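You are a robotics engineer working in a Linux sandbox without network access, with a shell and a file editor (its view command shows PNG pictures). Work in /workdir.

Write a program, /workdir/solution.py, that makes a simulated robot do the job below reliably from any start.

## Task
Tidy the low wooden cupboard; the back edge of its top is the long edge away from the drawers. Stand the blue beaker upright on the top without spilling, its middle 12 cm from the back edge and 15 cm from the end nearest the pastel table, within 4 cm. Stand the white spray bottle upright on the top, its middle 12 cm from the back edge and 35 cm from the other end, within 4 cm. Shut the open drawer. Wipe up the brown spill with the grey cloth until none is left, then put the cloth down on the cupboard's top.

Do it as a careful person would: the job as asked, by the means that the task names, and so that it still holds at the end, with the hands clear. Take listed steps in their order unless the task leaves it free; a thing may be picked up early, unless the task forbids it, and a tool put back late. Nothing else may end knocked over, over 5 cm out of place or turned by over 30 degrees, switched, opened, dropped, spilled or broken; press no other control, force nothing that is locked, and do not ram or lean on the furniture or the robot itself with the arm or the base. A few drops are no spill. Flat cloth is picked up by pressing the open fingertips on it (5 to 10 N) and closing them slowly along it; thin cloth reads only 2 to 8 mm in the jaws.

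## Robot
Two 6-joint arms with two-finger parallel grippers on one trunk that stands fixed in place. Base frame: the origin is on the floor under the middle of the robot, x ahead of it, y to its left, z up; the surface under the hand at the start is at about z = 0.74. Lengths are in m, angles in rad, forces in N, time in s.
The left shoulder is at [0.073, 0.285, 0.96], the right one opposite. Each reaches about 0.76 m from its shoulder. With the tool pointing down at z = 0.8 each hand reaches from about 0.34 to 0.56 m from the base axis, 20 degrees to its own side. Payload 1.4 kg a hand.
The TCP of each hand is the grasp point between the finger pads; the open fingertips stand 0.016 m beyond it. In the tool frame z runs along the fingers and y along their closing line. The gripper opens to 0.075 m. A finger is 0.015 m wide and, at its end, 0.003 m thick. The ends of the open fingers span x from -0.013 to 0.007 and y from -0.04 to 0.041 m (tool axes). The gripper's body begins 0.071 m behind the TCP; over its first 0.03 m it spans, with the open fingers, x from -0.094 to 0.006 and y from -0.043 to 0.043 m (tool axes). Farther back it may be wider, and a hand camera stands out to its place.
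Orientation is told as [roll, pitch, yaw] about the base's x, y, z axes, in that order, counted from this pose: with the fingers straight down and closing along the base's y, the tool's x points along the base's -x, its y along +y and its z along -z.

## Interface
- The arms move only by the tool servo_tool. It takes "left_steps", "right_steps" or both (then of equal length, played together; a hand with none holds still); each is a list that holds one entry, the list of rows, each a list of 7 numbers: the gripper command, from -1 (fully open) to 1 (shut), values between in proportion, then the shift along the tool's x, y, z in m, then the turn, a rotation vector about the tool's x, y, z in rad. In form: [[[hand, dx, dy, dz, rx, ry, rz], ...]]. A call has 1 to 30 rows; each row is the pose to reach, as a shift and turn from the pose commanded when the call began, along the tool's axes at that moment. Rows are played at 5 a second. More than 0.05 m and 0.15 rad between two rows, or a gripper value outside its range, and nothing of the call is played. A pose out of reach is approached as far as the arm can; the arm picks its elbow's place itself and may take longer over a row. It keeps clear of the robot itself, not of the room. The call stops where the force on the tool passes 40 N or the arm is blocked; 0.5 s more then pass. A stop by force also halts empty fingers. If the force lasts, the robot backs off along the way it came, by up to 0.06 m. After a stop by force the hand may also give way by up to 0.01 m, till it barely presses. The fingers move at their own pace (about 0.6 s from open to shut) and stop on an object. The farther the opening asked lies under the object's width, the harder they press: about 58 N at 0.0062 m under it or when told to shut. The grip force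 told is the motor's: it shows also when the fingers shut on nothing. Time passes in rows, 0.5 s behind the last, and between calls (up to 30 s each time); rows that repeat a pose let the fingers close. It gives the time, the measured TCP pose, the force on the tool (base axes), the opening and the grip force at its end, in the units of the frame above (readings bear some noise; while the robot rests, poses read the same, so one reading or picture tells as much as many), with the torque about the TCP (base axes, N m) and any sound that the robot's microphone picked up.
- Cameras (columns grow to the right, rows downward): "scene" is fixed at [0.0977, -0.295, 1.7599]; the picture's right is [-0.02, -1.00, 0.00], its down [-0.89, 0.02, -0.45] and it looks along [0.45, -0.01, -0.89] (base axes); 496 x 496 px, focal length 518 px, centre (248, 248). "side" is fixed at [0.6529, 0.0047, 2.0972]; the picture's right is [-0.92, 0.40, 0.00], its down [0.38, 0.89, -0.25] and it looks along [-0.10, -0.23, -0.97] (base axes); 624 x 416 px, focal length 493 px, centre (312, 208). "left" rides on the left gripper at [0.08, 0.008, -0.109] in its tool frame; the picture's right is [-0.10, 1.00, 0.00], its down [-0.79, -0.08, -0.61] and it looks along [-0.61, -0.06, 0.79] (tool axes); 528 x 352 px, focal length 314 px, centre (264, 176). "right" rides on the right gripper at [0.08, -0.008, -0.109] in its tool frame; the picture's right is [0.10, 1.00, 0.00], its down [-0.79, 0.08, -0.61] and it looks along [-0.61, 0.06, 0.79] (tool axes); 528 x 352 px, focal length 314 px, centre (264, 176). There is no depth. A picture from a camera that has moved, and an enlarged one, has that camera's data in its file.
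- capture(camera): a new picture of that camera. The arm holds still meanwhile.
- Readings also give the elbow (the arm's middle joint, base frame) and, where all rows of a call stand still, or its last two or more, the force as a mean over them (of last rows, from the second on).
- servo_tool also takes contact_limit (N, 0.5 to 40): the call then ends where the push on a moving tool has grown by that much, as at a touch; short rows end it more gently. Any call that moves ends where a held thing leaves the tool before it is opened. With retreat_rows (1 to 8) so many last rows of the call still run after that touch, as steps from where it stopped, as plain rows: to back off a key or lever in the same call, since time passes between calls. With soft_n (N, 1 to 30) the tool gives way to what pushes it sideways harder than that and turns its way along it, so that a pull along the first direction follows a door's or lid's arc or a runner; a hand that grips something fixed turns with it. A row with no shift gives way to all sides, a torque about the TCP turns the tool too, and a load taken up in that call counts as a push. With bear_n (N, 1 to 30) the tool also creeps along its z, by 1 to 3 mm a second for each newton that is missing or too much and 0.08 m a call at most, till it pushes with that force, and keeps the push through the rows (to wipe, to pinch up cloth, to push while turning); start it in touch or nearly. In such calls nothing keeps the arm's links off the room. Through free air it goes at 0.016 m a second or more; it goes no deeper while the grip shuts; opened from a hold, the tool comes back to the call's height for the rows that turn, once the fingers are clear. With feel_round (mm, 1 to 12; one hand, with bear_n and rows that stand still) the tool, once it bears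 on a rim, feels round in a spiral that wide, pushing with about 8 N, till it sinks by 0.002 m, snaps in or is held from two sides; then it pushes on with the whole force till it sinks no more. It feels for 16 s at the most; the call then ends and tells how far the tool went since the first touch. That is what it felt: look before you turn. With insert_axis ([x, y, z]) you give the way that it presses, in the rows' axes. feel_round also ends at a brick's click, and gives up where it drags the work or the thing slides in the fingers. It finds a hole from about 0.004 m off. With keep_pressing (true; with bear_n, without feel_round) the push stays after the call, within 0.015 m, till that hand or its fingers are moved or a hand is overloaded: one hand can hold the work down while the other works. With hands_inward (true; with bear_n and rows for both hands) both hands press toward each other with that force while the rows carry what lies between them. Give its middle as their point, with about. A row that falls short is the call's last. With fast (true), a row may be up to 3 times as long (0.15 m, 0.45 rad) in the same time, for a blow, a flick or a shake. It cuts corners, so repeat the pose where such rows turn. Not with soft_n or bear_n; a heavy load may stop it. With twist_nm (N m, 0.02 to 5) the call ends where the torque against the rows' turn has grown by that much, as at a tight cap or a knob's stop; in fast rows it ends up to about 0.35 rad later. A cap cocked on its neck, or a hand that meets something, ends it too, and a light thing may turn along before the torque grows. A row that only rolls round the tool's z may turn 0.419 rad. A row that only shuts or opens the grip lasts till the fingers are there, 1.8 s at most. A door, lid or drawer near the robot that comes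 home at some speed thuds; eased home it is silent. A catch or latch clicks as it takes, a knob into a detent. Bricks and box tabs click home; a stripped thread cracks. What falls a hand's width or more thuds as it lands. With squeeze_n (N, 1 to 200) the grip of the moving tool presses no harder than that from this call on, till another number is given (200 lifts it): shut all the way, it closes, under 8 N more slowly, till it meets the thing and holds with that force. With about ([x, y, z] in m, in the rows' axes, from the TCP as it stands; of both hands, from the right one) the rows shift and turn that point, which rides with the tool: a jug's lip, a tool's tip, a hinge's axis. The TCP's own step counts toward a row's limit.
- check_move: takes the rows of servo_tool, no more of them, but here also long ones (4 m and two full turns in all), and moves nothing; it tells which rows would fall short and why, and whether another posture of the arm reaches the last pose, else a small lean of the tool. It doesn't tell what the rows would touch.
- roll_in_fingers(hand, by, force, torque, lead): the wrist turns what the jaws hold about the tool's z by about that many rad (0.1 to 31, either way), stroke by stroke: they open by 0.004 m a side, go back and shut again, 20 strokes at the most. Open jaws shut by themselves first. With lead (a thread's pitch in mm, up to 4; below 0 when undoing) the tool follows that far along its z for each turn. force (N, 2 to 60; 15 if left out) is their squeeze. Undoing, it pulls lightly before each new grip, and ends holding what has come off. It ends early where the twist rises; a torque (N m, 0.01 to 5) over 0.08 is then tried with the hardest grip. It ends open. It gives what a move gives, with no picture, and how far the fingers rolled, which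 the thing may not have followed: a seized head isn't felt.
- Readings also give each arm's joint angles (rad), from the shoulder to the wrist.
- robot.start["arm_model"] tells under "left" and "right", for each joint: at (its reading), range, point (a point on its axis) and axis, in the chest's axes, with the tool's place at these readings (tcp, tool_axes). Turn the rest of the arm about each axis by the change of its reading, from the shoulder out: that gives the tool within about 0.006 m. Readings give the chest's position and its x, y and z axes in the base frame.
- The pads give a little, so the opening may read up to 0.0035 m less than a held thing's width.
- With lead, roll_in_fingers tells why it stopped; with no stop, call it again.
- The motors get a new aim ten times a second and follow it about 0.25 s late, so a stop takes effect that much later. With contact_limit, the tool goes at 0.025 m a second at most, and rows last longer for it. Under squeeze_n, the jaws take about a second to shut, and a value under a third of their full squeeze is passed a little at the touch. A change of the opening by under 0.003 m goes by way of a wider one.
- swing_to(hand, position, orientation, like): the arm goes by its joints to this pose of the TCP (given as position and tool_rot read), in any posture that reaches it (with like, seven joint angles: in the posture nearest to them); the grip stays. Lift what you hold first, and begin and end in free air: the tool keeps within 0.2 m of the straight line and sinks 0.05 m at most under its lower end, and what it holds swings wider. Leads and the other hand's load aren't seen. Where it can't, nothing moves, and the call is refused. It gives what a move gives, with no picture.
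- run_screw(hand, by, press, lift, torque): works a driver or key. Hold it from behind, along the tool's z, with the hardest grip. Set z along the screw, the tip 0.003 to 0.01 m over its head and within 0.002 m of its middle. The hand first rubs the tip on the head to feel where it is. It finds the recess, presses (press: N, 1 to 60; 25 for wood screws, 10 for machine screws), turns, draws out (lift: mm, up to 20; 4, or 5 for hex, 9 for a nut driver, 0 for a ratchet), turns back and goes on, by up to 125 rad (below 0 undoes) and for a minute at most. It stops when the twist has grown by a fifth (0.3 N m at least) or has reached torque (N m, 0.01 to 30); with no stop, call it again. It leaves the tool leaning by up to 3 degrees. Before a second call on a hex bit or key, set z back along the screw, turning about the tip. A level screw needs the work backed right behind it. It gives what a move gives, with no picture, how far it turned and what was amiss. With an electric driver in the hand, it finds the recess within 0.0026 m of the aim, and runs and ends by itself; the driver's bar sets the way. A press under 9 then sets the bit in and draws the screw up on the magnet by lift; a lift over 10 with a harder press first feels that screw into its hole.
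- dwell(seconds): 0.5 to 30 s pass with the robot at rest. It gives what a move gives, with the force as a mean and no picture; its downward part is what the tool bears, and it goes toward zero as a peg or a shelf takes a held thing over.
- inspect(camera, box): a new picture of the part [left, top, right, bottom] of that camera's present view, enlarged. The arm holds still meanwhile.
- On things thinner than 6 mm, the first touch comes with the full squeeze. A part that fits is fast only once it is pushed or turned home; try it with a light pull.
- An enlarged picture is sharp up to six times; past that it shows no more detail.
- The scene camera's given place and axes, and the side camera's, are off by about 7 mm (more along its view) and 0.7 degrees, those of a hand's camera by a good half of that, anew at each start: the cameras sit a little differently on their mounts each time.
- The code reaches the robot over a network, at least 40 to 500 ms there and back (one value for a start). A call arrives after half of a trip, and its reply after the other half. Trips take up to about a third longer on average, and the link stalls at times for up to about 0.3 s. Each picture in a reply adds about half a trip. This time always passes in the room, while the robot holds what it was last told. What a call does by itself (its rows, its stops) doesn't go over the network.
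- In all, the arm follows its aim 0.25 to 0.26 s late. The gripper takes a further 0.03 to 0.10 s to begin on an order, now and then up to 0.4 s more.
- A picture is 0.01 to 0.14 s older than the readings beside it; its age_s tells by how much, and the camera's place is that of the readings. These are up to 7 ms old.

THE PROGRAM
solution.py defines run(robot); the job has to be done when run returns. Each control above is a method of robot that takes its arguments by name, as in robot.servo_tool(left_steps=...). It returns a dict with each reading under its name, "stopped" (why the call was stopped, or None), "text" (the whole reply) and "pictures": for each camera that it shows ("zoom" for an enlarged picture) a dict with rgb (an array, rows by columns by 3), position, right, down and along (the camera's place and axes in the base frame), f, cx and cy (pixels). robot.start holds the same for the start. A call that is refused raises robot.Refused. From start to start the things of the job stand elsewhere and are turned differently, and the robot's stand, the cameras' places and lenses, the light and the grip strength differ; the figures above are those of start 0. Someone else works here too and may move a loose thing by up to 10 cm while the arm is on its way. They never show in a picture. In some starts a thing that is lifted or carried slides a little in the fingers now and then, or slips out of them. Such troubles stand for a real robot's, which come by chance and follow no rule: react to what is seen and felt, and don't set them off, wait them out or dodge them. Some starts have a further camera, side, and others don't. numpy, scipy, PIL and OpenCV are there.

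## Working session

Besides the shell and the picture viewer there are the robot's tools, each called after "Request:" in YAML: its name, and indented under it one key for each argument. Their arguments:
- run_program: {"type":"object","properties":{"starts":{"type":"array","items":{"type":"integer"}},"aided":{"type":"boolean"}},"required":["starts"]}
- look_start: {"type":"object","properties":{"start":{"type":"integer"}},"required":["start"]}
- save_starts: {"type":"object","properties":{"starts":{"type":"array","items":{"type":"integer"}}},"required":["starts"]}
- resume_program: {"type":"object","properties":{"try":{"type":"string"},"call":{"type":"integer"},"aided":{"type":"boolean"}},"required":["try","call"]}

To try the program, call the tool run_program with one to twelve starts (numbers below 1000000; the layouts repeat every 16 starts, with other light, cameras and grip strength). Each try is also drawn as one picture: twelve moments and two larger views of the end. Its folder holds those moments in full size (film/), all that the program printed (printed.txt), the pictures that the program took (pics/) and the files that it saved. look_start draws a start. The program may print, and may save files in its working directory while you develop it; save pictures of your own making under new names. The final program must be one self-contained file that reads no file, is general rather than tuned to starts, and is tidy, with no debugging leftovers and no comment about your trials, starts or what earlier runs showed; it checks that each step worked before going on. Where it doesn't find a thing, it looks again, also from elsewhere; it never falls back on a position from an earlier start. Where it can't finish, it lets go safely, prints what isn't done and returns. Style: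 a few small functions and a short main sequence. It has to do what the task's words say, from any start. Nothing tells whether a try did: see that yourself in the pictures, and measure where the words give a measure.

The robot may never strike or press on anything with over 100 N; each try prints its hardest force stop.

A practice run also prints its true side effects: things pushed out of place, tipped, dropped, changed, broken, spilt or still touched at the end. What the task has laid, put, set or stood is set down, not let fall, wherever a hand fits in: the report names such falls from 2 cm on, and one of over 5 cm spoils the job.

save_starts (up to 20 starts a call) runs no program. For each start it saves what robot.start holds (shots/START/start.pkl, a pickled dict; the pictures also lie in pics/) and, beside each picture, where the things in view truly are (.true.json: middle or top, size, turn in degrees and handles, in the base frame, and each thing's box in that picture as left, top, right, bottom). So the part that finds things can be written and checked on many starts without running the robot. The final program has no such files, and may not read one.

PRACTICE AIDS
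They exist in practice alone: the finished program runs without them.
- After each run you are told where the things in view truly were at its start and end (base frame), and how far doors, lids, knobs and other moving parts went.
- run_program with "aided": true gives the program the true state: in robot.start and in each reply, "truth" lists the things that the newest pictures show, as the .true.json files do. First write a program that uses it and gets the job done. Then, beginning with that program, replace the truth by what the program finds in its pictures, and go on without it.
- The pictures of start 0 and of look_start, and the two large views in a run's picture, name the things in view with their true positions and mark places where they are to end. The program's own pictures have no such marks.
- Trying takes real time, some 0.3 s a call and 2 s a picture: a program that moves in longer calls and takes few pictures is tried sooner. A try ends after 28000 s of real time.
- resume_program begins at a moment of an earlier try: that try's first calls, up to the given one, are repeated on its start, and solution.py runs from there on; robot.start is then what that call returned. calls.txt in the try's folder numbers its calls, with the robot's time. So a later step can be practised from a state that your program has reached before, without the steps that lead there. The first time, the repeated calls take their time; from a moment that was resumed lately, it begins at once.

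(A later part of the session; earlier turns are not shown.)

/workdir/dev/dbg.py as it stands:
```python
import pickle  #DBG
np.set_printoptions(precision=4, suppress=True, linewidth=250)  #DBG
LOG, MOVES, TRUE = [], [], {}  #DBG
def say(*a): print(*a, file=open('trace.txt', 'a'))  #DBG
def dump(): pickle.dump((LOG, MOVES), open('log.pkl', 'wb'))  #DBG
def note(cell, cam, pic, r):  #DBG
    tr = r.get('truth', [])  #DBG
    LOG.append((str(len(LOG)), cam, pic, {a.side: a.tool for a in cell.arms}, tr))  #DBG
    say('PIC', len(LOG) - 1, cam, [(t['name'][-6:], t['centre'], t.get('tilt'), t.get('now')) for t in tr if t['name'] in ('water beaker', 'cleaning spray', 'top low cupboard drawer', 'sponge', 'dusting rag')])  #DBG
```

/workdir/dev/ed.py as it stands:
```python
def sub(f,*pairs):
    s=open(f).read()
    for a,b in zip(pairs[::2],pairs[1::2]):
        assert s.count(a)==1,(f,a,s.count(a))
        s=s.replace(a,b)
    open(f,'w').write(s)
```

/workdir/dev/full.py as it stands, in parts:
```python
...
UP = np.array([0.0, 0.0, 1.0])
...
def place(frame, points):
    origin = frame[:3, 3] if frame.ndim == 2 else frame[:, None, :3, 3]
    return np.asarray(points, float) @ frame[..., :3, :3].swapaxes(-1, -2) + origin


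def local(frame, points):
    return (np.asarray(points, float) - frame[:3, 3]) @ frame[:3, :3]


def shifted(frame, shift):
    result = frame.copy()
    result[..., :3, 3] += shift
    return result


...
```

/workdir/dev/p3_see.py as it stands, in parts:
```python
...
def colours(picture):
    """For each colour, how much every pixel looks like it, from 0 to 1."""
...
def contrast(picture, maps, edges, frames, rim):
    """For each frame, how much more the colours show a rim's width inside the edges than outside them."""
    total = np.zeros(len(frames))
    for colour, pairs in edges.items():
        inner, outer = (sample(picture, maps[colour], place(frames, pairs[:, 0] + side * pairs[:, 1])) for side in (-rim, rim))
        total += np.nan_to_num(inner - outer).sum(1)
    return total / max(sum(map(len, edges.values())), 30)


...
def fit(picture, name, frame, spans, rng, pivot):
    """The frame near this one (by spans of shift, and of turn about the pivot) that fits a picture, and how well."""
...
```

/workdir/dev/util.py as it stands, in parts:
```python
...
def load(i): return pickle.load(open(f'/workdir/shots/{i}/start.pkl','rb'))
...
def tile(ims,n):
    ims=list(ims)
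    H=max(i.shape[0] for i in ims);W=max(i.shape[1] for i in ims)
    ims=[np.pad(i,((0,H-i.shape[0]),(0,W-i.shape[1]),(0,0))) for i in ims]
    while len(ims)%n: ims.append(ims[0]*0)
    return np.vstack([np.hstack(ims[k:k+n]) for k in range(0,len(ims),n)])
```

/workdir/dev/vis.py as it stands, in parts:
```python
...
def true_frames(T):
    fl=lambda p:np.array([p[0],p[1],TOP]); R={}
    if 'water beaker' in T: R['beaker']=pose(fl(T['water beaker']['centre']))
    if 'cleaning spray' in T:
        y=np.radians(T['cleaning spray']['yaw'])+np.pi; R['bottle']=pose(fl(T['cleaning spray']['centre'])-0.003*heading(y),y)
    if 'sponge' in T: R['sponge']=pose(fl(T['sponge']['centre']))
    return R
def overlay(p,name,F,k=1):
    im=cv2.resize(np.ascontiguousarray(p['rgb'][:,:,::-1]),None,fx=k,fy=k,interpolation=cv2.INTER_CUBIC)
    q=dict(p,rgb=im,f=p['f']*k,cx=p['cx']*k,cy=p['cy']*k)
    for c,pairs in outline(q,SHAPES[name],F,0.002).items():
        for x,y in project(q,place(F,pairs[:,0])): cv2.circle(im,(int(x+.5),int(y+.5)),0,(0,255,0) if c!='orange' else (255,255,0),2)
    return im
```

```bash
cd /workdir/dev; cat t_s.py; cat rep.py; ls ../runs | tail -30; ls ../runs/031_start6 ../runs/031_start6/pics | head -80; grep -n -E "PIC|sight|plan|TROUBLE|STEP|spot" ../runs/031_start6/trace.txt | cut -c1-260 | head -60
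```

```text
exec(open('vis.py').read())
rng=np.random.default_rng(0); ims=[]
for spec in sys.argv[1:]:
  f,n,ks=spec.split(':'); LOG=pickle.load(open(f'/workdir/runs/{f}/log.pkl','rb'))[0]
  for k in map(int,ks.split(',')):
    T={}
    for l in LOG[:k+1]: T.update({t['name']:t for t in l[4]})
    F=true_frames(T)[n]; piv=F[:3,3]+(0.12 if n=='beaker' else 0.16)*UP; p=LOG[k][2]
    G,m=fit(p,n,F,[.04,.04,.04,.12,.12,0.2],rng,piv)
    d=place(G,local(F,piv))-piv; r=Rotation.from_matrix(G[:3,:3]@F[:3,:3].T).as_rotvec()
    print(f,k,round(m,3),(1000*d).round(),np.degrees(r).round(1)); ims.append(overlay(p,n,G))
cv2.imwrite('v.png',tile(ims,3))
"""rep.py RUNPREFIX : short report of each try, and a sheet of the last zooms and scenes"""
import sys,glob,re,os
exec(open('vis.py').read())
ims=[]
for d in sorted(glob.glob(f'/workdir/runs/{sys.argv[1]}*'),key=lambda s:int(s.split('start')[-1])):
    i=int(d.split('start')[-1]); L=open(d+'/trace.txt').read().split('\n'); out=[]
    for l in L:
        w=l.split()
        if not w: continue
        if w[0]=='sight': out.append('s%s%s'%(w[2],[round(1000*float(x)) for x in re.search(r'\[(.*?)\]',l)[1].split()]))
        elif w[0]=='OFF': out.append(w[1]+str([round(1000*float(x)) for x in re.search(r'\[(.*?)\]',l)[1].split()][:2]))
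        elif w[0]=='TROUBLE': out.append('!!'+l[8:70]+'!!')
        elif w[0]=='stains': out.append('stains '+w[1])
        elif w[0]=='STEP': out.append('|')
        elif 'stopped in' in l: out.append('<'+l[l.index('stopped in')+11:][:60]+'>')
        if 'heard' in l: out.append(re.search(r"heard: ([^']*)",l)[1].upper())
    print(i,f'({i%16})',' '.join(out).replace(', ',','),open(d+'/printed.txt').read().count('Not done') or '')
    try: LOG=pickle.load(open(d+'/log.pkl','rb'))[0]
    except Exception: continue
    sc=[l[2] for l in LOG if l[1]=='scene']; z=[l[2] for l in LOG if l[1]=='zoom']
    top=find_top(sc[0],np.random.default_rng(0))[0]
    a=rect(sc[-1],top[:3,3],top[:3,0],top[:3,1],(-.48,.48),(-.3,.3),0.003,0)
    b=rect(z[-1],top[:3,3],top[:3,0],top[:3,1],(-.11,.08),(-.22,-.04),0.0009,0) if z else a[:,:10]*0
    h=min(len(a),len(b)); im=np.hstack([a[:h],b[:h]]); cv2.putText(im,str(i),(4,16),0,0.6,(0,255,255),2); ims.append(im)
cv2.imwrite('v.png',tile(ims,3))
024_start2
024_start4
025_start0
025_start1
025_start10
025_start2
025_start4
025_start8
026_start0
026_start1
026_start4
026_start8
027_start0
028_start0
028_start1
028_start20
028_start3
028_start5
029_start0
029_start1
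030_start0
030_start1
031_start10
031_start11
031_start14
031_start2
031_start4
031_start6
031_start7
031_start9
../runs/031_start6:
calls.txt
film
film.png
log.pkl
pics
printed.txt
solution.py
trace.txt

../runs/031_start6/pics:
000_left.json
000_left.png
000_right.json
000_right.png
000_scene.json
000_scene.png
000_side.json
000_side.png
004_scene.json
004_scene.png
005_scene.json
005_scene.png
008_right.json
008_right.png
014_scene.json
014_scene.png
015_right.json
015_right.png
024_right.json
024_right.png
028_right.json
028_right.png
034_scene.json
034_scene.png
035_scene.json
035_scene.png
038_right.json
038_right.png
041_scene.json
041_scene.png
044_right.json
044_right.png
047_scene.json
047_scene.png
050_right.json
050_right.png
052_scene.json
052_scene.png
055_right.json
055_right.png
057_scene.json
057_scene.png
060_right.json
060_right.png
062_scene.json
062_scene.png
063_scene.json
063_scene.png
090_scene.json
090_scene.png
092_scene.json
092_scene.png
093_scene.json
093_scene.png
095_scene.json
095_scene.png
145_zoom.json
145_zoom.png
146_scene.json
146_scene.png
2:spot beaker 0.41 [ 0.0526  0.1926 -0.    ]
3:spot bottle 0.34 [-0.2902  0.1292  0.    ]
4:spot sponge 0.31 [ 0.1215 -0.0369  0.    ]
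7:PIC 0 scene [('beaker', [0.251, -0.696, 0.805], 0, None), (' spray', [0.59, -0.638, 0.875], 0, None), ('drawer', [0.3, -0.325, 0.355], None, 0.1), ('ng rag', [0.578, -0.422, 0.743], None, None), ('sponge', [0.185, -0.47, 0.756], None, None)]
9:spot beaker 0.41 [ 0.0527  0.1923 -0.    ]
10:spot bottle 0.34 [-0.29    0.1294 -0.    ]
11:spot sponge 0.31 [ 0.1214 -0.0372  0.    ]
12:STEP stand the blue beaker at its place
13:PIC 1 scene [('beaker', [0.251, -0.696, 0.805], 0, None), (' spray', [0.59, -0.638, 0.875], 0, None), ('drawer', [0.3, -0.325, 0.355], None, 0.1), ('ng rag', [0.578, -0.422, 0.743], None, None), ('sponge', [0.185, -0.47, 0.756], None, None)]
14:spot beaker 0.4 [0.0527 0.1924 0.    ]
16:plan beaker left -1.3309 [-0.001   0.      0.      0.3264  0.1662  0.    ] gap [0.014] room [-1.2] elbow [0.24 0.24 0.24 0.24 0.24 0.24 0.24 0.24]
17:plan beaker right 0.03 [-0.0006  0.0006  0.      0.4508 -0.9686  0.    ] gap [0.014] room [0.0771] elbow [1.54 1.61 1.72 1.66 2.03 2.18 2.24 2.05]
19:PIC 2 right [('beaker', [0.251, -0.696, 0.805], 0, None), (' spray', [0.59, -0.638, 0.875], 0, None), ('drawer', [0.3, -0.325, 0.355], None, 0.1), ('ng rag', [0.578, -0.422, 0.743], None, None), ('sponge', [0.185, -0.47, 0.756], None, None)]
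20:sight beaker 0.64 [-0.0019 -0.0254  0.0153] [-3.4  1.5 -4.4]
21:plan beaker right 0.03 [ 0.0007  0.0004  0.      0.4499 -0.5686  0.    ] gap [0.014] room [0.1054] elbow [1.35 1.43 1.56 1.49 1.88 2.04 2.1  1.9 ]
26:PIC 3 scene [('beaker', [0.251, -0.696, 0.805], 0, None), (' spray', [0.59, -0.638, 0.875], 0, None), ('drawer', [0.3, -0.325, 0.355], None, 0.1), ('ng rag', [0.578, -0.422, 0.743], None, None), ('sponge', [0.185, -0.47, 0.756], None, None)]
27:spot beaker 0.41 [0.0526 0.1926 0.    ]
28:PIC 4 right [('beaker', [0.251, -0.696, 0.805], 0, None), (' spray', [0.59, -0.638, 0.875], 0, None), ('drawer', [0.3, -0.325, 0.355], None, 0.1), ('ng rag', [0.578, -0.422, 0.743], None, None), ('sponge', [0.185, -0.47, 0.756], None, None)]
29:sight beaker 0.7 [ 0.0005  0.0044 -0.0043] [-2.2  2.  -5.3]
30:plan beaker right 0.03 [ 0.      0.0006  0.      0.4501 -0.4167  0.    ] gap [0.014] room [0.0992] elbow [1.39 1.47 1.59 1.53 1.91 2.07 2.13 1.93]
37:PIC 5 right [('beaker', [0.251, -0.696, 0.805], 0, None), (' spray', [0.59, -0.638, 0.875], 0, None), ('drawer', [0.3, -0.325, 0.355], None, 0.1), ('ng rag', [0.578, -0.422, 0.743], None, None), ('sponge', [0.185, -0.47, 0.756], None, None)]
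40:PIC 6 right [('beaker', [0.02, -0.624, 0.805], 0, None), (' spray', [0.59, -0.638, 0.875], 0, None), ('drawer', [0.3, -0.325, 0.355], None, 0.1), ('ng rag', [0.578, -0.422, 0.743], None, None), ('sponge', [0.185, -0.47, 0.756], None, None)]
45:PIC 7 scene [('beaker', [0.02, -0.624, 0.805], 0, None), (' spray', [0.59, -0.638, 0.875], 0, None), ('drawer', [0.3, -0.325, 0.355], None, 0.1), ('ng rag', [0.578, -0.422, 0.743], None, None), ('sponge', [0.185, -0.47, 0.756], None, None)]
46:spot beaker 0.42 [ 0.2825  0.1192 -0.    ]
48:STEP stand the spray bottle at its place
49:PIC 8 scene [('beaker', [0.02, -0.624, 0.805], 0, None), (' spray', [0.59, -0.638, 0.875], 0, None), ('drawer', [0.3, -0.325, 0.355], None, 0.1), ('ng rag', [0.578, -0.422, 0.743], None, None), ('sponge', [0.185, -0.47, 0.756], None, None)]
50:spot bottle 0.34 [-0.29    0.1294  0.    ]
52:plan bottle left -1.3155 [-0.5373  0.013   0.0012  1.6902  0.0165  0.1622] gap [0.0468] room [-1.2] elbow [0.24 0.24 0.24 0.24 0.24 0.24 0.24 0.24]
53:plan bottle right 0.0622 [0.888  0.0047 0.0004 1.481  0.02   0.135 ] gap [0.0431] room [0.042] elbow [1.47 1.38 1.16 1.15 2.   2.44 2.45 2.74]
55:PIC 9 right [('beaker', [0.02, -0.624, 0.805], 0, None), (' spray', [0.59, -0.638, 0.875], 0, None), ('drawer', [0.3, -0.325, 0.355], None, 0.1), ('ng rag', [0.578, -0.422, 0.743], None, None), ('sponge', [0.185, -0.47, 0.756], None, None)]
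56:sight bottle 0.15 [-0.0197  0.0187 -0.01  ] [ 0.5 -1.8  6.3]
57:TROUBLE the bottle is not where it was
59:PIC 10 scene [('beaker', [0.02, -0.624, 0.805], 0, None), (' spray', [0.59, -0.638, 0.875], 0, None), ('drawer', [0.3, -0.325, 0.355], None, 0.1), ('ng rag', [0.578, -0.422, 0.743], None, None), ('sponge', [0.185, -0.47, 0.756], None, None)]
60:spot bottle 0.34 [-0.29    0.1294 -0.    ]
62:plan bottle left -1.3154 [-0.5274  0.0186  0.0009  1.6877  0.0164  0.1622] gap [0.047] room [-1.2] elbow [0.24 0.24 0.24 0.24 0.24 0.24 0.24 0.24]
63:plan bottle right 0.0621 [0.9    0.0011 0.0008 1.4873 0.0181 0.139 ] gap [0.0418] room [0.0434] elbow [1.44 1.36 1.15 1.14 2.   2.45 2.46 2.75]
65:PIC 11 right [('beaker', [0.02, -0.624, 0.805], 0, None), (' spray', [0.59, -0.638, 0.875], 0, None), ('drawer', [0.3, -0.325, 0.355], None, 0.1), ('ng rag', [0.578, -0.422, 0.743], None, None), ('sponge', [0.185, -0.47, 0.756], None, None)]
66:sight bottle 0.15 [0.0105 0.0292 0.0125] [ 3.1  0.4 -2.9]
67:TROUBLE the bottle is not where it was
69:PIC 12 scene [('beaker', [0.02, -0.624, 0.805], 0, None), (' spray', [0.59, -0.638, 0.875], 0, None), ('drawer', [0.3, -0.325, 0.355], None, 0.1), ('ng rag', [0.578, -0.422, 0.743], None, None), ('sponge', [0.185, -0.47, 0.756], None, None)]
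70:spot bottle 0.34 [-0.29    0.1294  0.    ]
72:plan bottle left -1.3155 [-0.5289  0.1144  0.0002  1.6883  0.0165  0.1621] gap [0.047] room [-1.2] elbow [0.24 0.24 0.24 0.24 0.24 0.24 0.24 0.24]
73:plan bottle right 0.0621 [ 0.9    -0.0008  0.0007  1.4875  0.0197  0.1385] gap [0.0419] room [0.044] elbow [1.44 1.36 1.15 1.14 2.   2.44 2.45 2.74]
75:PIC 13 right [('beaker', [0.02, -0.624, 0.805], 0, None), (' spray', [0.59, -0.638, 0.875], 0, None), ('drawer', [0.3, -0.325, 0.355], None, 0.1), ('ng rag', [0.578, -0.422, 0.743], None, None), ('sponge', [0.185, -0.47, 0.756], None, None)]
76:sight bottle 0.13 [0.01   0.0329 0.0144] [-1.  -2.8  9.3]
77:TROUBLE the bottle is not where it was
79:PIC 14 scene [('beaker', [0.02, -0.624, 0.805], 0, None), (' spray', [0.59, -0.638, 0.875], 0, None), ('drawer', [0.3, -0.325, 0.355], None, 0.1), ('ng rag', [0.578, -0.422, 0.743], None, None), ('sponge', [0.185, -0.47, 0.756], None, None)]
80:spot bottle 0.34 [-0.29    0.1295 -0.    ]
82:plan bottle left -1.3154 [-0.534   0.0177  0.0009  1.6901  0.0166  0.1622] gap [0.0469] room [-1.2] elbow [0.24 0.24 0.24 0.24 0.24 0.24 0.24 0.24]
83:plan bottle right 0.0621 [0.8936 0.0311 0.0004 1.4823 0.0198 0.1359] gap [0.0426] room [0.0401] elbow [1.45 1.37 1.15 1.14 1.99 2.44 2.45 2.74]
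85:PIC 15 right [('beaker', [0.02, -0.624, 0.805], 0, None), (' spray', [0.59, -0.638, 0.875], 0, None), ('drawer', [0.3, -0.325, 0.355], None, 0.1), ('ng rag', [0.578, -0.422, 0.743], None, None), ('sponge', [0.185, -0.47, 0.756], None, None)]
86:sight bottle 0.13 [0.0098 0.0334 0.0148] [-1.  -2.4  8.9]
87:TROUBLE the bottle is not where it was
89:PIC 16 scene [('beaker', [0.02, -0.624, 0.805], 0, None), (' spray', [0.59, -0.638, 0.875], 0, None), ('drawer', [0.3, -0.325, 0.355], None, 0.1), ('ng rag', [0.578, -0.422, 0.743], None, None), ('sponge', [0.185, -0.47, 0.756], None, None)]
90:spot bottle 0.34 [-0.29    0.1295  0.    ]
92:plan bottle left -1.3154 [-0.5345 -0.0401  0.      1.6843  0.0164  0.1621] gap [0.047] room [-1.2] elbow [0.24 0.24 0.24 0.24 0.24 0.24 0.24 0.24]
93:plan bottle right 0.0622 [ 0.9    -0.0937  0.      1.4954  0.0195  0.1412] gap [0.0416] room [0.0534] elbow [1.45 1.36 1.15 1.14 2.02 2.44 2.45 2.74]
95:PIC 17 right [('beaker', [0.02, -0.624, 0.805], 0, None), (' spray', [0.59, -0.638, 0.875], 0, None), ('drawer', [0.3, -0.325, 0.355], None, 0.1), ('ng rag', [0.578, -0.422, 0.743], None, None), ('sponge', [0.185, -0.47, 0.756], None, None)]
96:sight bottle 0.16 [0.0043 0.0268 0.008 ] [ 3.2  0.5 -2.6]
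97:TROUBLE the bottle is not where it was
```

```bash
cd /workdir/dev; export OMP_NUM_THREADS=1; cat vis.py; python t_s.py 031_start6:bottle:9,11,13,17
```

```text
import sys,time,pickle
for f in ('p1_model.py','p2_arm.py','p3_see.py'): exec(open('/workdir/dev/'+f).read())
exec(open('/workdir/dev/dbg.py').read()); say=lambda *a:None
from util import load,tile,rect
from truth import truth
np.set_printoptions(precision=3,suppress=True,linewidth=200)
def topof(T):
    c=T['low cupboard top']; yaw=np.radians(c['yaw']); o=np.array(c['top'])
    if heading(yaw+np.pi/2)@o<0: yaw+=np.pi
    return pose(o-0.008*heading(yaw+np.pi/2),yaw)
def true_frames(T):
    fl=lambda p:np.array([p[0],p[1],TOP]); R={}
    if 'water beaker' in T: R['beaker']=pose(fl(T['water beaker']['centre']))
    if 'cleaning spray' in T:
        y=np.radians(T['cleaning spray']['yaw'])+np.pi; R['bottle']=pose(fl(T['cleaning spray']['centre'])-0.003*heading(y),y)
    if 'sponge' in T: R['sponge']=pose(fl(T['sponge']['centre']))
    return R
def overlay(p,name,F,k=1):
    im=cv2.resize(np.ascontiguousarray(p['rgb'][:,:,::-1]),None,fx=k,fy=k,interpolation=cv2.INTER_CUBIC)
    q=dict(p,rgb=im,f=p['f']*k,cx=p['cx']*k,cy=p['cy']*k)
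    for c,pairs in outline(q,SHAPES[name],F,0.002).items():
        for x,y in project(q,place(F,pairs[:,0])): cv2.circle(im,(int(x+.5),int(y+.5)),0,(0,255,0) if c!='orange' else (255,255,0),2)
    return im
031_start6 9 0.139 [-23.  -3.   0.] [ 0.3 -1.3  6.3]
031_start6 11 0.144 [-12.   1.   5.] [-0.6 -0.5  6. ]
031_start6 13 0.13 [ 4. 10. 22.] [-1.2 -2.1  8.8]
031_start6 17 0.127 [-11.   2.   7.] [-1.2 -1.   8.4]
```

View /workdir/dev/v.png

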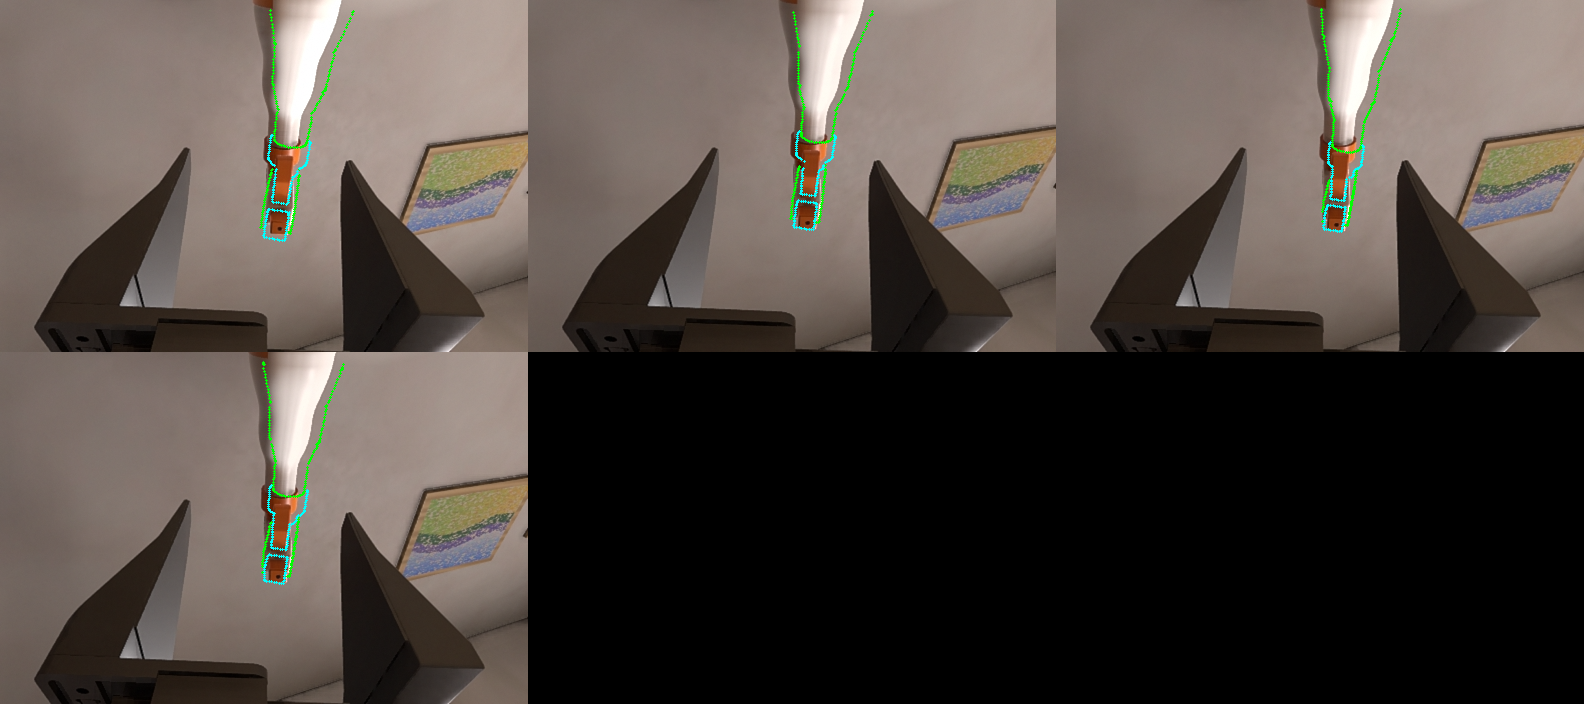

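```bash
cd /workdir/dev; export OMP_NUM_THREADS=1; cat > coll.py <<'E'
"""collect hand sights from all runs -> sights.pkl"""
import glob,re
exec(open('vis.py').read())
S=[]
for d in sorted(glob.glob('/workdir/runs/0[23]*')):
    try: LOG=pickle.load(open(d+'/log.pkl','rb'))[0]; L=open(d+'/trace.txt').read().split('\n')
    except Exception: continue
    k=None
    for l in L:
        w=l.split()
        if w and w[0]=='PIC': k=int(w[1])
        if w and w[0]=='sight' and k is not None and k<len(LOG):
            T={}
            for e in LOG[:k+1]: T.update({t['name']:t for t in e[4]})
            R=true_frames(T)
            if w[1] in R: S.append((d.split('/')[-1],k,w[1],LOG[k][2],R[w[1]],w[2]))
pickle.dump(S,open('sights.pkl','wb'))
for n in ('beaker','bottle'): print(n,[(s[0],s[1],s[5]) for s in S if s[2]==n])
B=[s for s in S if s[2]=='bottle' and not (s[0]=='031_start6' and s[1]>9)]
ims=[]
for s in B:
    im=cv2.resize(s[3]['rgb'][:,:,::-1],None,fx=.5,fy=.5,interpolation=cv2.INTER_AREA); cv2.putText(im,f'{s[0]}:{s[1]} {s[5]}',(2,12),0,0.4,(0,255,255),1); ims.append(im)
cv2.imwrite('v.png',tile(ims,6))
E
python coll.py
```

```text
beaker [('030_start0', 2, '0.75'), ('030_start0', 4, '0.71'), ('030_start1', 2, '0.73'), ('030_start1', 4, '0.8'), ('031_start10', 2, '0.65'), ('031_start10', 4, '0.78'), ('031_start11', 2, '0.65'), ('031_start11', 4, '0.66'), ('031_start14', 2, '0.71'), ('031_start14', 4, '0.69'), ('031_start2', 2, '0.69'), ('031_start2', 4, '0.54'), ('031_start4', 2, '0.7'), ('031_start4', 4, '0.55'), ('031_start6', 2, '0.64'), ('031_start6', 4, '0.7'), ('031_start7', 2, '0.76'), ('031_start7', 4, '0.5'), ('031_start9', 2, '0.74'), ('031_start9', 4, '0.58')]
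bottle [('030_start0', 9, '0.46'), ('030_start0', 11, '0.48'), ('030_start1', 9, '0.45'), ('030_start1', 11, '0.47'), ('031_start10', 9, '0.47'), ('031_start10', 11, '0.47'), ('031_start11', 9, '0.32'), ('031_start11', 11, '0.28'), ('031_start14', 9, '0.29'), ('031_start14', 11, '0.29'), ('031_start14', 14, '0.3'), ('031_start14', 16, '0.3'), ('031_start2', 9, '0.34'), ('031_start2', 11, '0.33'), ('031_start4', 9, '0.29'), ('031_start4', 11, '0.33'), ('031_start6', 9, '0.15'), ('031_start6', 11, '0.15'), ('031_start6', 13, '0.13'), ('031_start6', 15, '0.13'), ('031_start6', 17, '0.16'), ('031_start7', 9, '0.36'), ('031_start7', 11, '0.39'), ('031_start9', 9, '0.37'), ('031_start9', 11, '0.38')]
```

View /workdir/dev/v.png

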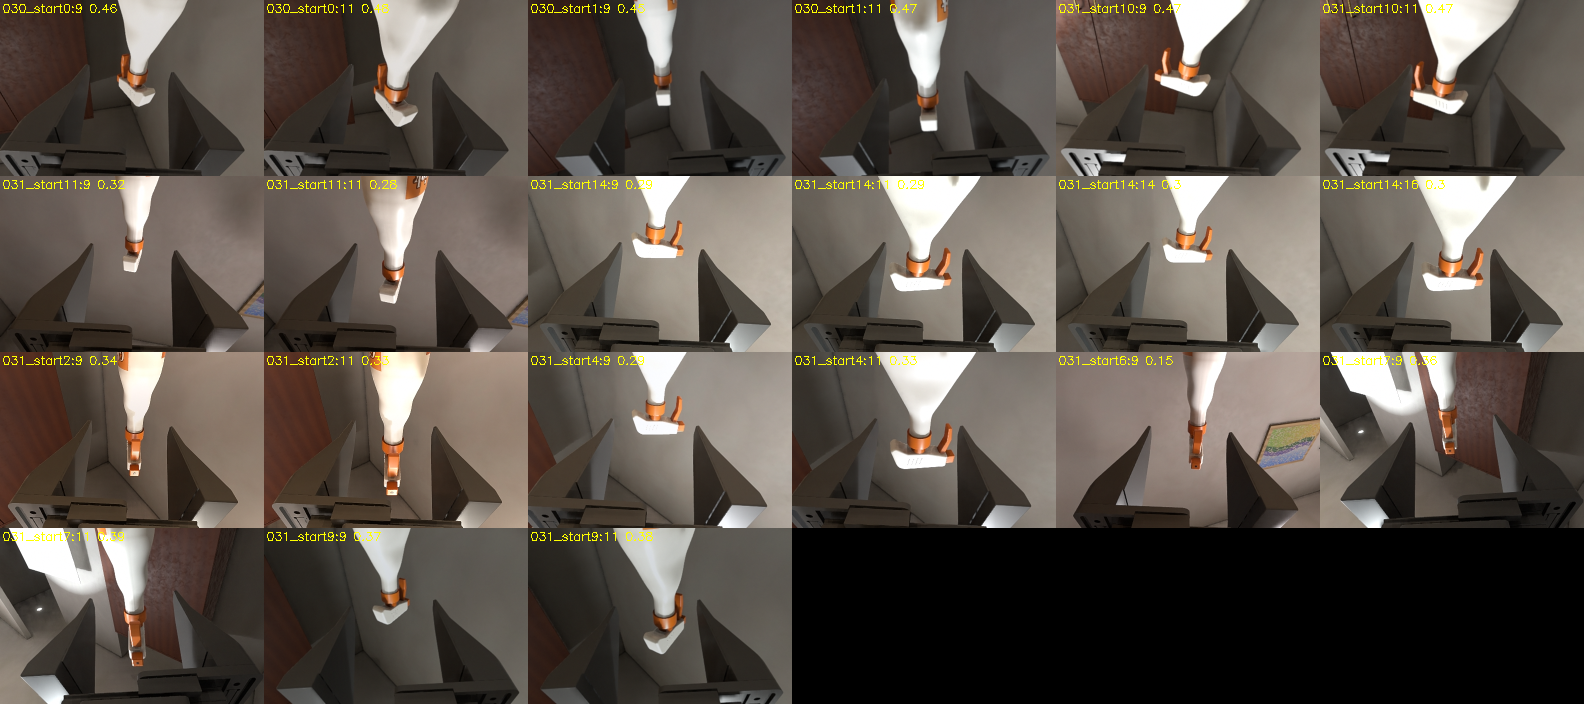

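```bash
cd /workdir/dev; export OMP_NUM_THREADS=1; nproc; cat > t_m.py <<'E'
exec(open('vis.py').read())
S=pickle.load(open('sights.pkl','rb'))
s=[s for s in S if s[0]=='031_start6' and s[1]==9][0]; p=s[3]
m=colours(p)
crop=lambda a:cv2.resize(a[0:260,220:380],None,fx=3,fy=3,interpolation=cv2.INTER_CUBIC)
g=lambda a:cv2.cvtColor(np.uint8(np.clip(255*a,0,255)),cv2.COLOR_GRAY2BGR)
cv2.imwrite('v.png',np.hstack([crop(p['rgb'][:,:,::-1]),g(crop(m['white'])),g(crop(m['orange']))]))
print(p['rgb'][60,250:335:2]); 
E
python t_m.py | tr '\n' ' '
```

```text
1
[[149 134 125]  [150 135 126]  [150 133 126]  [152 134 127]  [151 134 128]  [152 135 127]  [152 136 128]  [108  91  83]  [100  84  77]  [ 94  79  72]  [ 97  82  73]  [101  86  78]  [119 103  96]  [150 136 129]  [172 159 153]  [191 177 170]  [208 193 185]  [220 204 196]  [228 213 206]  [236 220 213]  [238 222 215]  [243 228 220]  [250 234 227]  [255 243 236]  [255 245 236]  [254 249 241]  [255 255 252]  [254 254 255]  [254 255 255]  [255 255 255]  [254 254 254]  [254 255 255]  [255 255 255]  [255 255 254]  [255 255 255]  [159 144 136]  [168 151 142]  [166 149 141]  [168 150 142]  [166 149 142]  [167 149 143]  [166 148 141]  [165 148 142]] 
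```

View /workdir/dev/v.png

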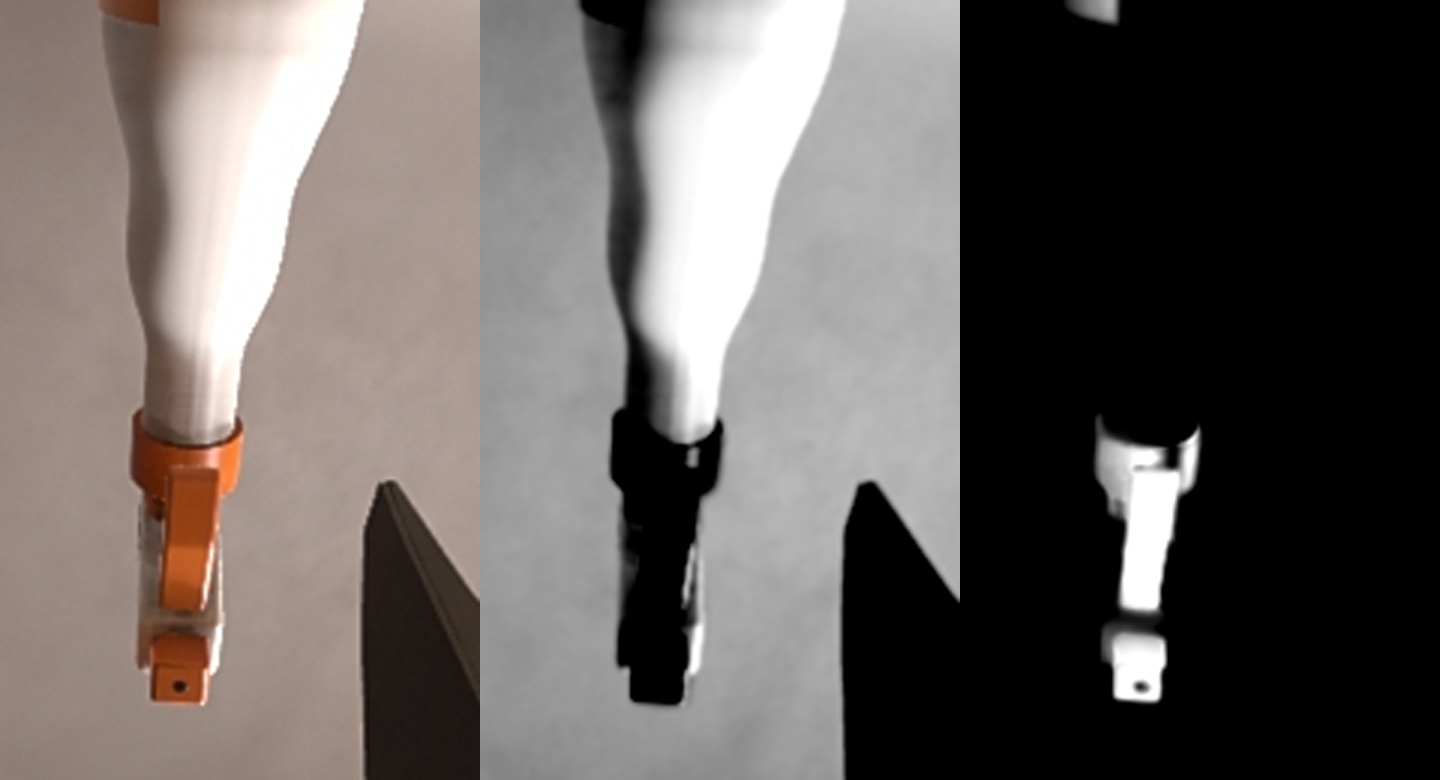

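```bash
cd /workdir/dev; export OMP_NUM_THREADS=1; python - <<'E'
from ed import sub
sub('p3_see.py','''    """For each frame, how much more the colours show a rim's width inside the edges than outside them."""''',
'''    """For each frame, how much more the colours show a rim's width inside the edges than outside them.

    White in shade can be darker than what lies behind it, so its edges count either way."""''',
'''        total += np.nan_to_num(inner - outer).sum(1)''',
'''        step = np.nan_to_num(inner - outer)
        total += (np.maximum(step, -0.8 * step) if colour == 'white' else step).sum(1)''')
E
cat > t_all.py <<'E'
exec(open('vis.py').read())
S=pickle.load(open('sights.pkl','rb')); rng=np.random.default_rng(0); n=sys.argv[1]; ims=[]
for s in S:
    if s[2]!=n or (s[0]=='031_start6' and s[1]>11): continue
    F=s[4]; p=s[3]; piv=F[:3,3]+(0.12 if n=='beaker' else 0.16)*UP; out=[]
    for t in range(2):
        G,m=fit(p,n,shifted(F,rng.uniform(-.015,.015,3)),[.055,.055,.055,.12,.12,0.2],rng,piv)
        d=place(G,local(F,piv))-piv; out.append((round(m,2),(1000*d).round()))
    # false level: same picture, thing assumed 9 cm to the side
    H,mf=fit(p,n,shifted(F,0.13*p['right']*(1,1,0)),[.055,.055,.055,.12,.12,0.2],rng,piv+0.13*p['right']*(1,1,0))
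    print(s[0],s[1],s[5],*out,'false',round(mf,2))
    im=cv2.resize(overlay(p,n,G),None,fx=.5,fy=.5,interpolation=cv2.INTER_AREA); cv2.putText(im,f'{s[0]}:{s[1]} {m:.2f}',(2,12),0,0.4,(0,255,255),1); ims.append(im)
cv2.imwrite('v.png',tile(ims,6))
E
time python t_all.py bottle
```

```text
030_start0 9 0.46 (np.float64(0.46), array([-17.,  -4.,  21.])) (np.float64(0.46), array([-17.,  -4.,  21.])) false 0.03
030_start0 11 0.48 (np.float64(0.49), array([-17.,   1.,  20.])) (np.float64(0.48), array([-17.,   1.,  20.])) false 0.03
030_start1 9 0.45 (np.float64(0.46), array([-19.,  -8.,  22.])) (np.float64(0.47), array([-19.,  -8.,  22.])) false 0.03
030_start1 11 0.47 (np.float64(0.47), array([-16.,  -3.,  23.])) (np.float64(0.46), array([-17.,  -5.,  22.])) false 0.06
031_start10 9 0.47 (np.float64(0.46), array([-12.,   1.,  20.])) (np.float64(0.46), array([-12.,   2.,  19.])) false 0.4
031_start10 11 0.47 (np.float64(0.47), array([-11.,  -1.,  19.])) (np.float64(0.46), array([-11.,  -0.,  19.])) false 0.29
031_start11 9 0.32 (np.float64(0.33), array([-2.,  3., -3.])) (np.float64(0.33), array([-0.,  4., -2.])) false 0.05
031_start11 11 0.28 (np.float64(0.31), array([2., 5., 3.])) (np.float64(0.31), array([2., 5., 2.])) false 0.04
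031_start14 9 0.29 (np.float64(0.32), array([17., -2., -4.])) (np.float64(0.31), array([17., -2., -4.])) false 0.04
031_start14 11 0.29 (np.float64(0.3), array([12., -2., -1.])) (np.float64(0.3), array([12., -2., -1.])) false 0.05
031_start14 14 0.3 (np.float64(0.31), array([17., -3., -3.])) (np.float64(0.31), array([16., -3., -3.])) false 0.04
031_start14 16 0.3 (np.float64(0.3), array([15.,  1., -1.])) (np.float64(0.3), array([15.,  1., -1.])) false 0.06
031_start2 9 0.34 (np.float64(0.36), array([-13.,   2.,   8.])) (np.float64(0.36), array([-13.,   2.,   8.])) false 0.02
031_start2 11 0.33 (np.float64(0.35), array([-12.,   3.,   7.])) (np.float64(0.35), array([-12.,   3.,   7.])) false 0.03
031_start4 9 0.29 (np.float64(0.3), array([ 5., -7.,  2.])) (np.float64(0.3), array([ 6., -8.,  2.])) false 0.03
031_start4 11 0.33 (np.float64(0.34), array([ 0., -6.,  3.])) (np.float64(0.33), array([ 0., -6.,  3.])) false 0.06
031_start6 9 0.15 (np.float64(0.32), array([-5., -4., 13.])) (np.float64(0.32), array([-6., -4., 12.])) false 0.05
031_start6 11 0.15 (np.float64(0.32), array([-6., -5., 11.])) (np.float64(0.32), array([-6., -5., 10.])) false 0.04
031_start7 9 0.36 (np.float64(0.37), array([ -3.,  -1., -14.])) (np.float64(0.36), array([ -3.,  -1., -14.])) false 0.04
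031_start7 11 0.39 (np.float64(0.4), array([  1.,   0., -11.])) (np.float64(0.4), array([ -2.,   0., -13.])) false 0.02
031_start9 9 0.37 (np.float64(0.37), array([ 7.,  5., 12.])) (np.float64(0.37), array([ 7.,  6., 12.])) false 0.01
031_start9 11 0.38 (np.float64(0.37), array([ 3., -1.,  9.])) (np.float64(0.37), array([ 3., -1.,  9.])) false 0.02
real	1m36.244s
user	1m30.327s
sys	0m7.384s
```

View /workdir/dev/v.png

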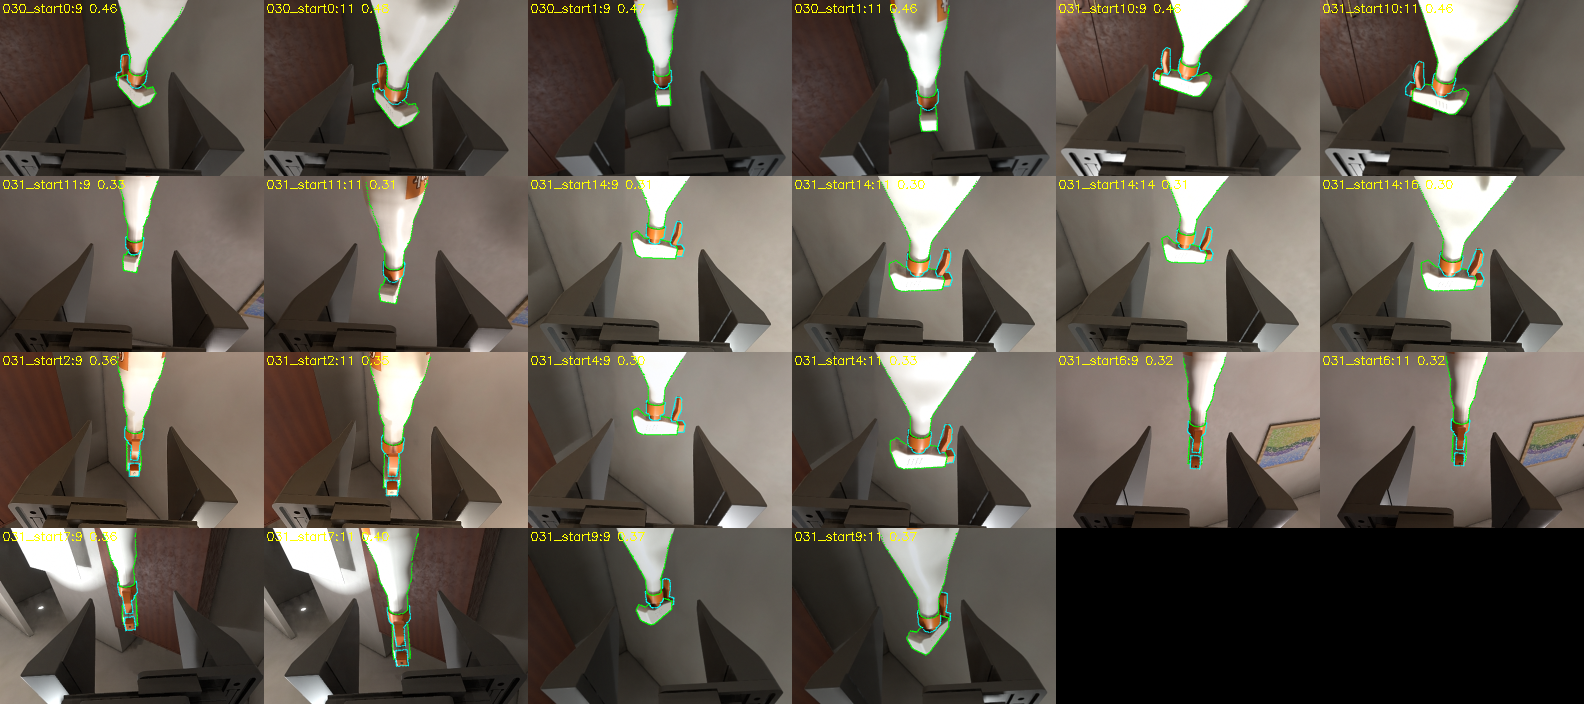

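```bash
cd /workdir/dev; export OMP_NUM_THREADS=1; cat t_top.py; time python t_top.py $(seq 0 35) 2>&1 | cut -c1-200
```

```text
exec(open('vis.py').read())
rng=np.random.default_rng(0)
for i in map(int,sys.argv[1:]):
    s=load(i); T=truth(i); t0=topof(T); p=s['pictures']['scene']; t=time.time()
    top,m=find_top(p,rng); d=np.linalg.inv(t0)@top; R=true_frames(T); t1=time.time()-t; out=[]
    for n in R:
        F=search(p,n,top); G,mm=fit(p,n,F,[.015,.015,0,0,0,0.3*(n!='beaker')],rng,F[:3,3])
        out.append((n,(1000*(local(top,G[:3,3])-local(t0,R[n][:3,3]))[:2]).round().tolist(),round(float(mm),2))+((round(float(np.degrees(bearing((R[n][:3,:3].T@G[:3,0]))))),) if n=='bottle' else ()))
    print(i,round(m,2),(1000*d[:2,3]).round(),round(np.degrees(bearing(d[:3,0])),1),out,round(t1,1),round(time.time()-t,1),flush=True)
0 0.42 [6. 2.] 0.3 [('beaker', [-2.0, 4.0], 0.41), ('bottle', [-1.0, 2.0], 0.34, 0), ('sponge', [-3.0, 5.0], 0.55)] 1.1 9.7
1 0.5 [  7. -12.] 0.3 [('beaker', [-4.0, 6.0], 0.5), ('bottle', [3.0, 2.0], 0.23, 0), ('sponge', [-5.0, 5.0], 0.53)] 1.1 9.4
2 0.34 [ 3. 17.] 0.9 [('beaker', [1.0, -3.0], 0.31), ('bottle', [-3.0, -2.0], 0.27, 1), ('sponge', [2.0, 0.0], 0.44)] 1.2 10.3
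3 0.6 [-2. 27.] 0.6 [('beaker', [0.0, -3.0], 0.27), ('bottle', [0.0, -3.0], 0.3, -1), ('sponge', [11.0, -2.0], 0.47)] 1.2 9.9
4 0.49 [-5.  1.] -0.4 [('beaker', [-1.0, 5.0], 0.39), ('bottle', [1.0, 1.0], 0.32, -1), ('sponge', [-3.0, 2.0], 0.23)] 1.1 10.7
5 0.44 [-19.  11.] -0.6 [('beaker', [8.0, 1.0], 0.34), ('bottle', [3.0, 3.0], 0.4, -1), ('sponge', [8.0, -1.0], 0.27)] 1.1 10.7
6 0.5 [-2.  1.] -0.1 [('beaker', [3.0, 4.0], 0.41), ('bottle', [3.0, -1.0], 0.34, 0), ('sponge', [6.0, 0.0], 0.31)] 1.0 10.7
7 0.49 [ 3. -9.] 0.2 [('beaker', [-0.0, 4.0], 0.36), ('bottle', [-2.0, 2.0], 0.28, -1), ('sponge', [-1.0, 4.0], 0.59)] 1.1 10.3
8 0.52 [ -7. -11.] -0.6 [('beaker', [1.0, 4.0], 0.38), ('bottle', [2.0, 3.0], 0.34, -2), ('sponge', [2.0, 8.0], 0.28)] 1.1 10.0
9 0.36 [11. -0.] 0.1 [('beaker', [-3.0, 2.0], 0.31), ('bottle', [-4.0, 0.0], 0.29, -1), ('sponge', [-4.0, 7.0], 0.44)] 1.2 10.8
10 0.34 [-9. -9.] 0.9 [('beaker', [-4.0, -0.0], 0.26), ('bottle', [3.0, -1.0], 0.29, 1), ('sponge', [-6.0, 12.0], 0.21)] 1.2 11.3
11 0.47 [  7. -15.] 0.1 [('beaker', [-7.0, 3.0], 0.29), ('bottle', [1.0, 4.0], 0.3, -1), ('sponge', [-2.0, 13.0], 0.28)] 1.2 10.3
12 0.41 [-19.  -7.] -0.2 [('beaker', [2.0, 0.0], 0.22), ('bottle', [6.0, 1.0], 0.24, 0), ('sponge', [3.0, 12.0], 0.26)] 1.1 10.3
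13 0.42 [  3. -28.] -0.3 [('beaker', [-7.0, 5.0], 0.26), ('bottle', [-0.0, 3.0], 0.33, -3), ('sponge', [2.0, 5.0], 0.24)] 1.1 10.4
14 0.37 [-7.  8.] -0.1 [('beaker', [1.0, 4.0], 0.23), ('bottle', [2.0, -3.0], 0.32, -2), ('sponge', [2.0, 3.0], 0.29)] 1.2 10.2
15 0.35 [-6. -8.] -0.0 [('beaker', [5.0, 3.0], 0.3), ('bottle', [2.0, 3.0], 0.35, 0), ('sponge', [8.0, 8.0], 0.4)] 1.1 10.4
16 0.37 [-17.  16.] 0.1 [('beaker', [4.0, 2.0], 0.23), ('bottle', [1.0, 0.0], 0.31, 0), ('sponge', [-566.0, -203.0], -0.0)] 1.1 10.1
17 0.56 [ 5. -6.] -0.0 [('beaker', [0.0, 4.0], 0.28), ('bottle', [10.0, 0.0], 0.24, 0), ('sponge', [-0.0, 7.0], 0.5)] 1.1 9.5
18 0.63 [4. 1.] -0.3 [('beaker', [-0.0, 1.0], 0.3), ('bottle', [-3.0, 2.0], 0.29, 1), ('sponge', [1.0, 1.0], 0.51)] 1.0 9.3
19 0.54 [  3. -21.] 0.7 [('beaker', [-5.0, 6.0], 0.36), ('bottle', [-2.0, 3.0], 0.29, 0), ('sponge', [5.0, 13.0], 0.32)] 1.1 10.1
20 0.3 [-7. -4.] 0.4 [('beaker', [3.0, 5.0], 0.24), ('bottle', [0.0, 2.0], 0.28, -1), ('sponge', [10.0, 1.0], 0.26)] 1.1 10.3
21 0.45 [15. 16.] 0.5 [('beaker', [1.0, -2.0], 0.33), ('bottle', [-3.0, -2.0], 0.27, 0), ('sponge', [-735.0, -203.0], -0.0)] 1.0 10.6
22 0.34 [-18.  -7.] 0.2 [('beaker', [1.0, 3.0], 0.38), ('bottle', [4.0, 3.0], 0.35, 1), ('sponge', [1.0, 4.0], 0.4)] 1.0 10.8
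23 0.6 [-19. -12.] 0.2 [('beaker', [2.0, 4.0], 0.24), ('bottle', [5.0, 3.0], 0.28, -1), ('sponge', [2.0, 7.0], 0.6)] 1.3 10.2
24 0.62 [ -6. -14.] 0.6 [('beaker', [-6.0, 4.0], 0.28), ('bottle', [2.0, 6.0], 0.28, -1), ('sponge', [5.0, 7.0], 0.39)] 1.2 9.6
25 0.49 [ 6. 10.] -0.5 [('beaker', [-2.0, 2.0], 0.46), ('bottle', [-10.0, 1.0], 0.25, -1), ('sponge', [-3.0, 1.0], 0.65)] 1.2 10.1
26 0.48 [-7. -9.] 0.1 [('beaker', [-0.0, 3.0], 0.26), ('bottle', [4.0, 2.0], 0.31, 0), ('sponge', [3.0, 2.0], 0.03)] 1.1 10.8
27 0.39 [-8. 12.] 0.5 [('beaker', [-3.0, -2.0], 0.23), ('bottle', [0.0, -2.0], 0.32, 0), ('sponge', [0.0, 9.0], 0.29)] 1.1 10.8
28 0.45 [-21.   8.] -0.5 [('beaker', [6.0, 1.0], 0.32), ('bottle', [6.0, 0.0], 0.31, -1), ('sponge', [7.0, 8.0], 0.35)] 1.1 10.4
29 0.44 [ 8. -1.] 1.0 [('beaker', [-6.0, 3.0], 0.3), ('bottle', [-2.0, -0.0], 0.34, -2), ('sponge', [-4.0, 3.0], 0.27)] 1.2 10.6
30 0.4 [-16.  -3.] -0.5 [('beaker', [10.0, 4.0], 0.21), ('bottle', [2.0, 1.0], 0.29, -2), ('sponge', [9.0, 1.0], 0.31)] 1.2 10.5
31 0.46 [-9. 13.] 0.5 [('beaker', [4.0, 4.0], 0.38), ('bottle', [1.0, -1.0], 0.33, 1), ('sponge', [12.0, 7.0], 0.33)] 1.2 10.9
32 0.42 [20.  7.] -0.2 [('beaker', [-9.0, 5.0], 0.3), ('bottle', [-3.0, 1.0], 0.31, 0), ('sponge', [-8.0, 14.0], 0.48)] 1.1 10.7
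33 0.46 [15. -1.] 0.7 [('beaker', [-5.0, 4.0], 0.39), ('bottle', [5.0, -1.0], 0.25, 1), ('sponge', [-6.0, 5.0], 0.6)] 1.2 10.0
34 0.5 [37. -9.] 0.7 [('beaker', [-9.0, 1.0], 0.27), ('bottle', [-14.0, -0.0], 0.28, 1), ('sponge', [0.0, -1.0], 0.52)] 1.1 9.5
35 0.61 [ -5. -21.] 0.4 [('beaker', [-4.0, 4.0], 0.4), ('bottle', [1.0, 4.0], 0.37, 0), ('sponge', [2.0, 5.0], 0.43)] 1.1 9.0
real	6m10.403s
user	6m1.741s
sys	0m7.133s
```

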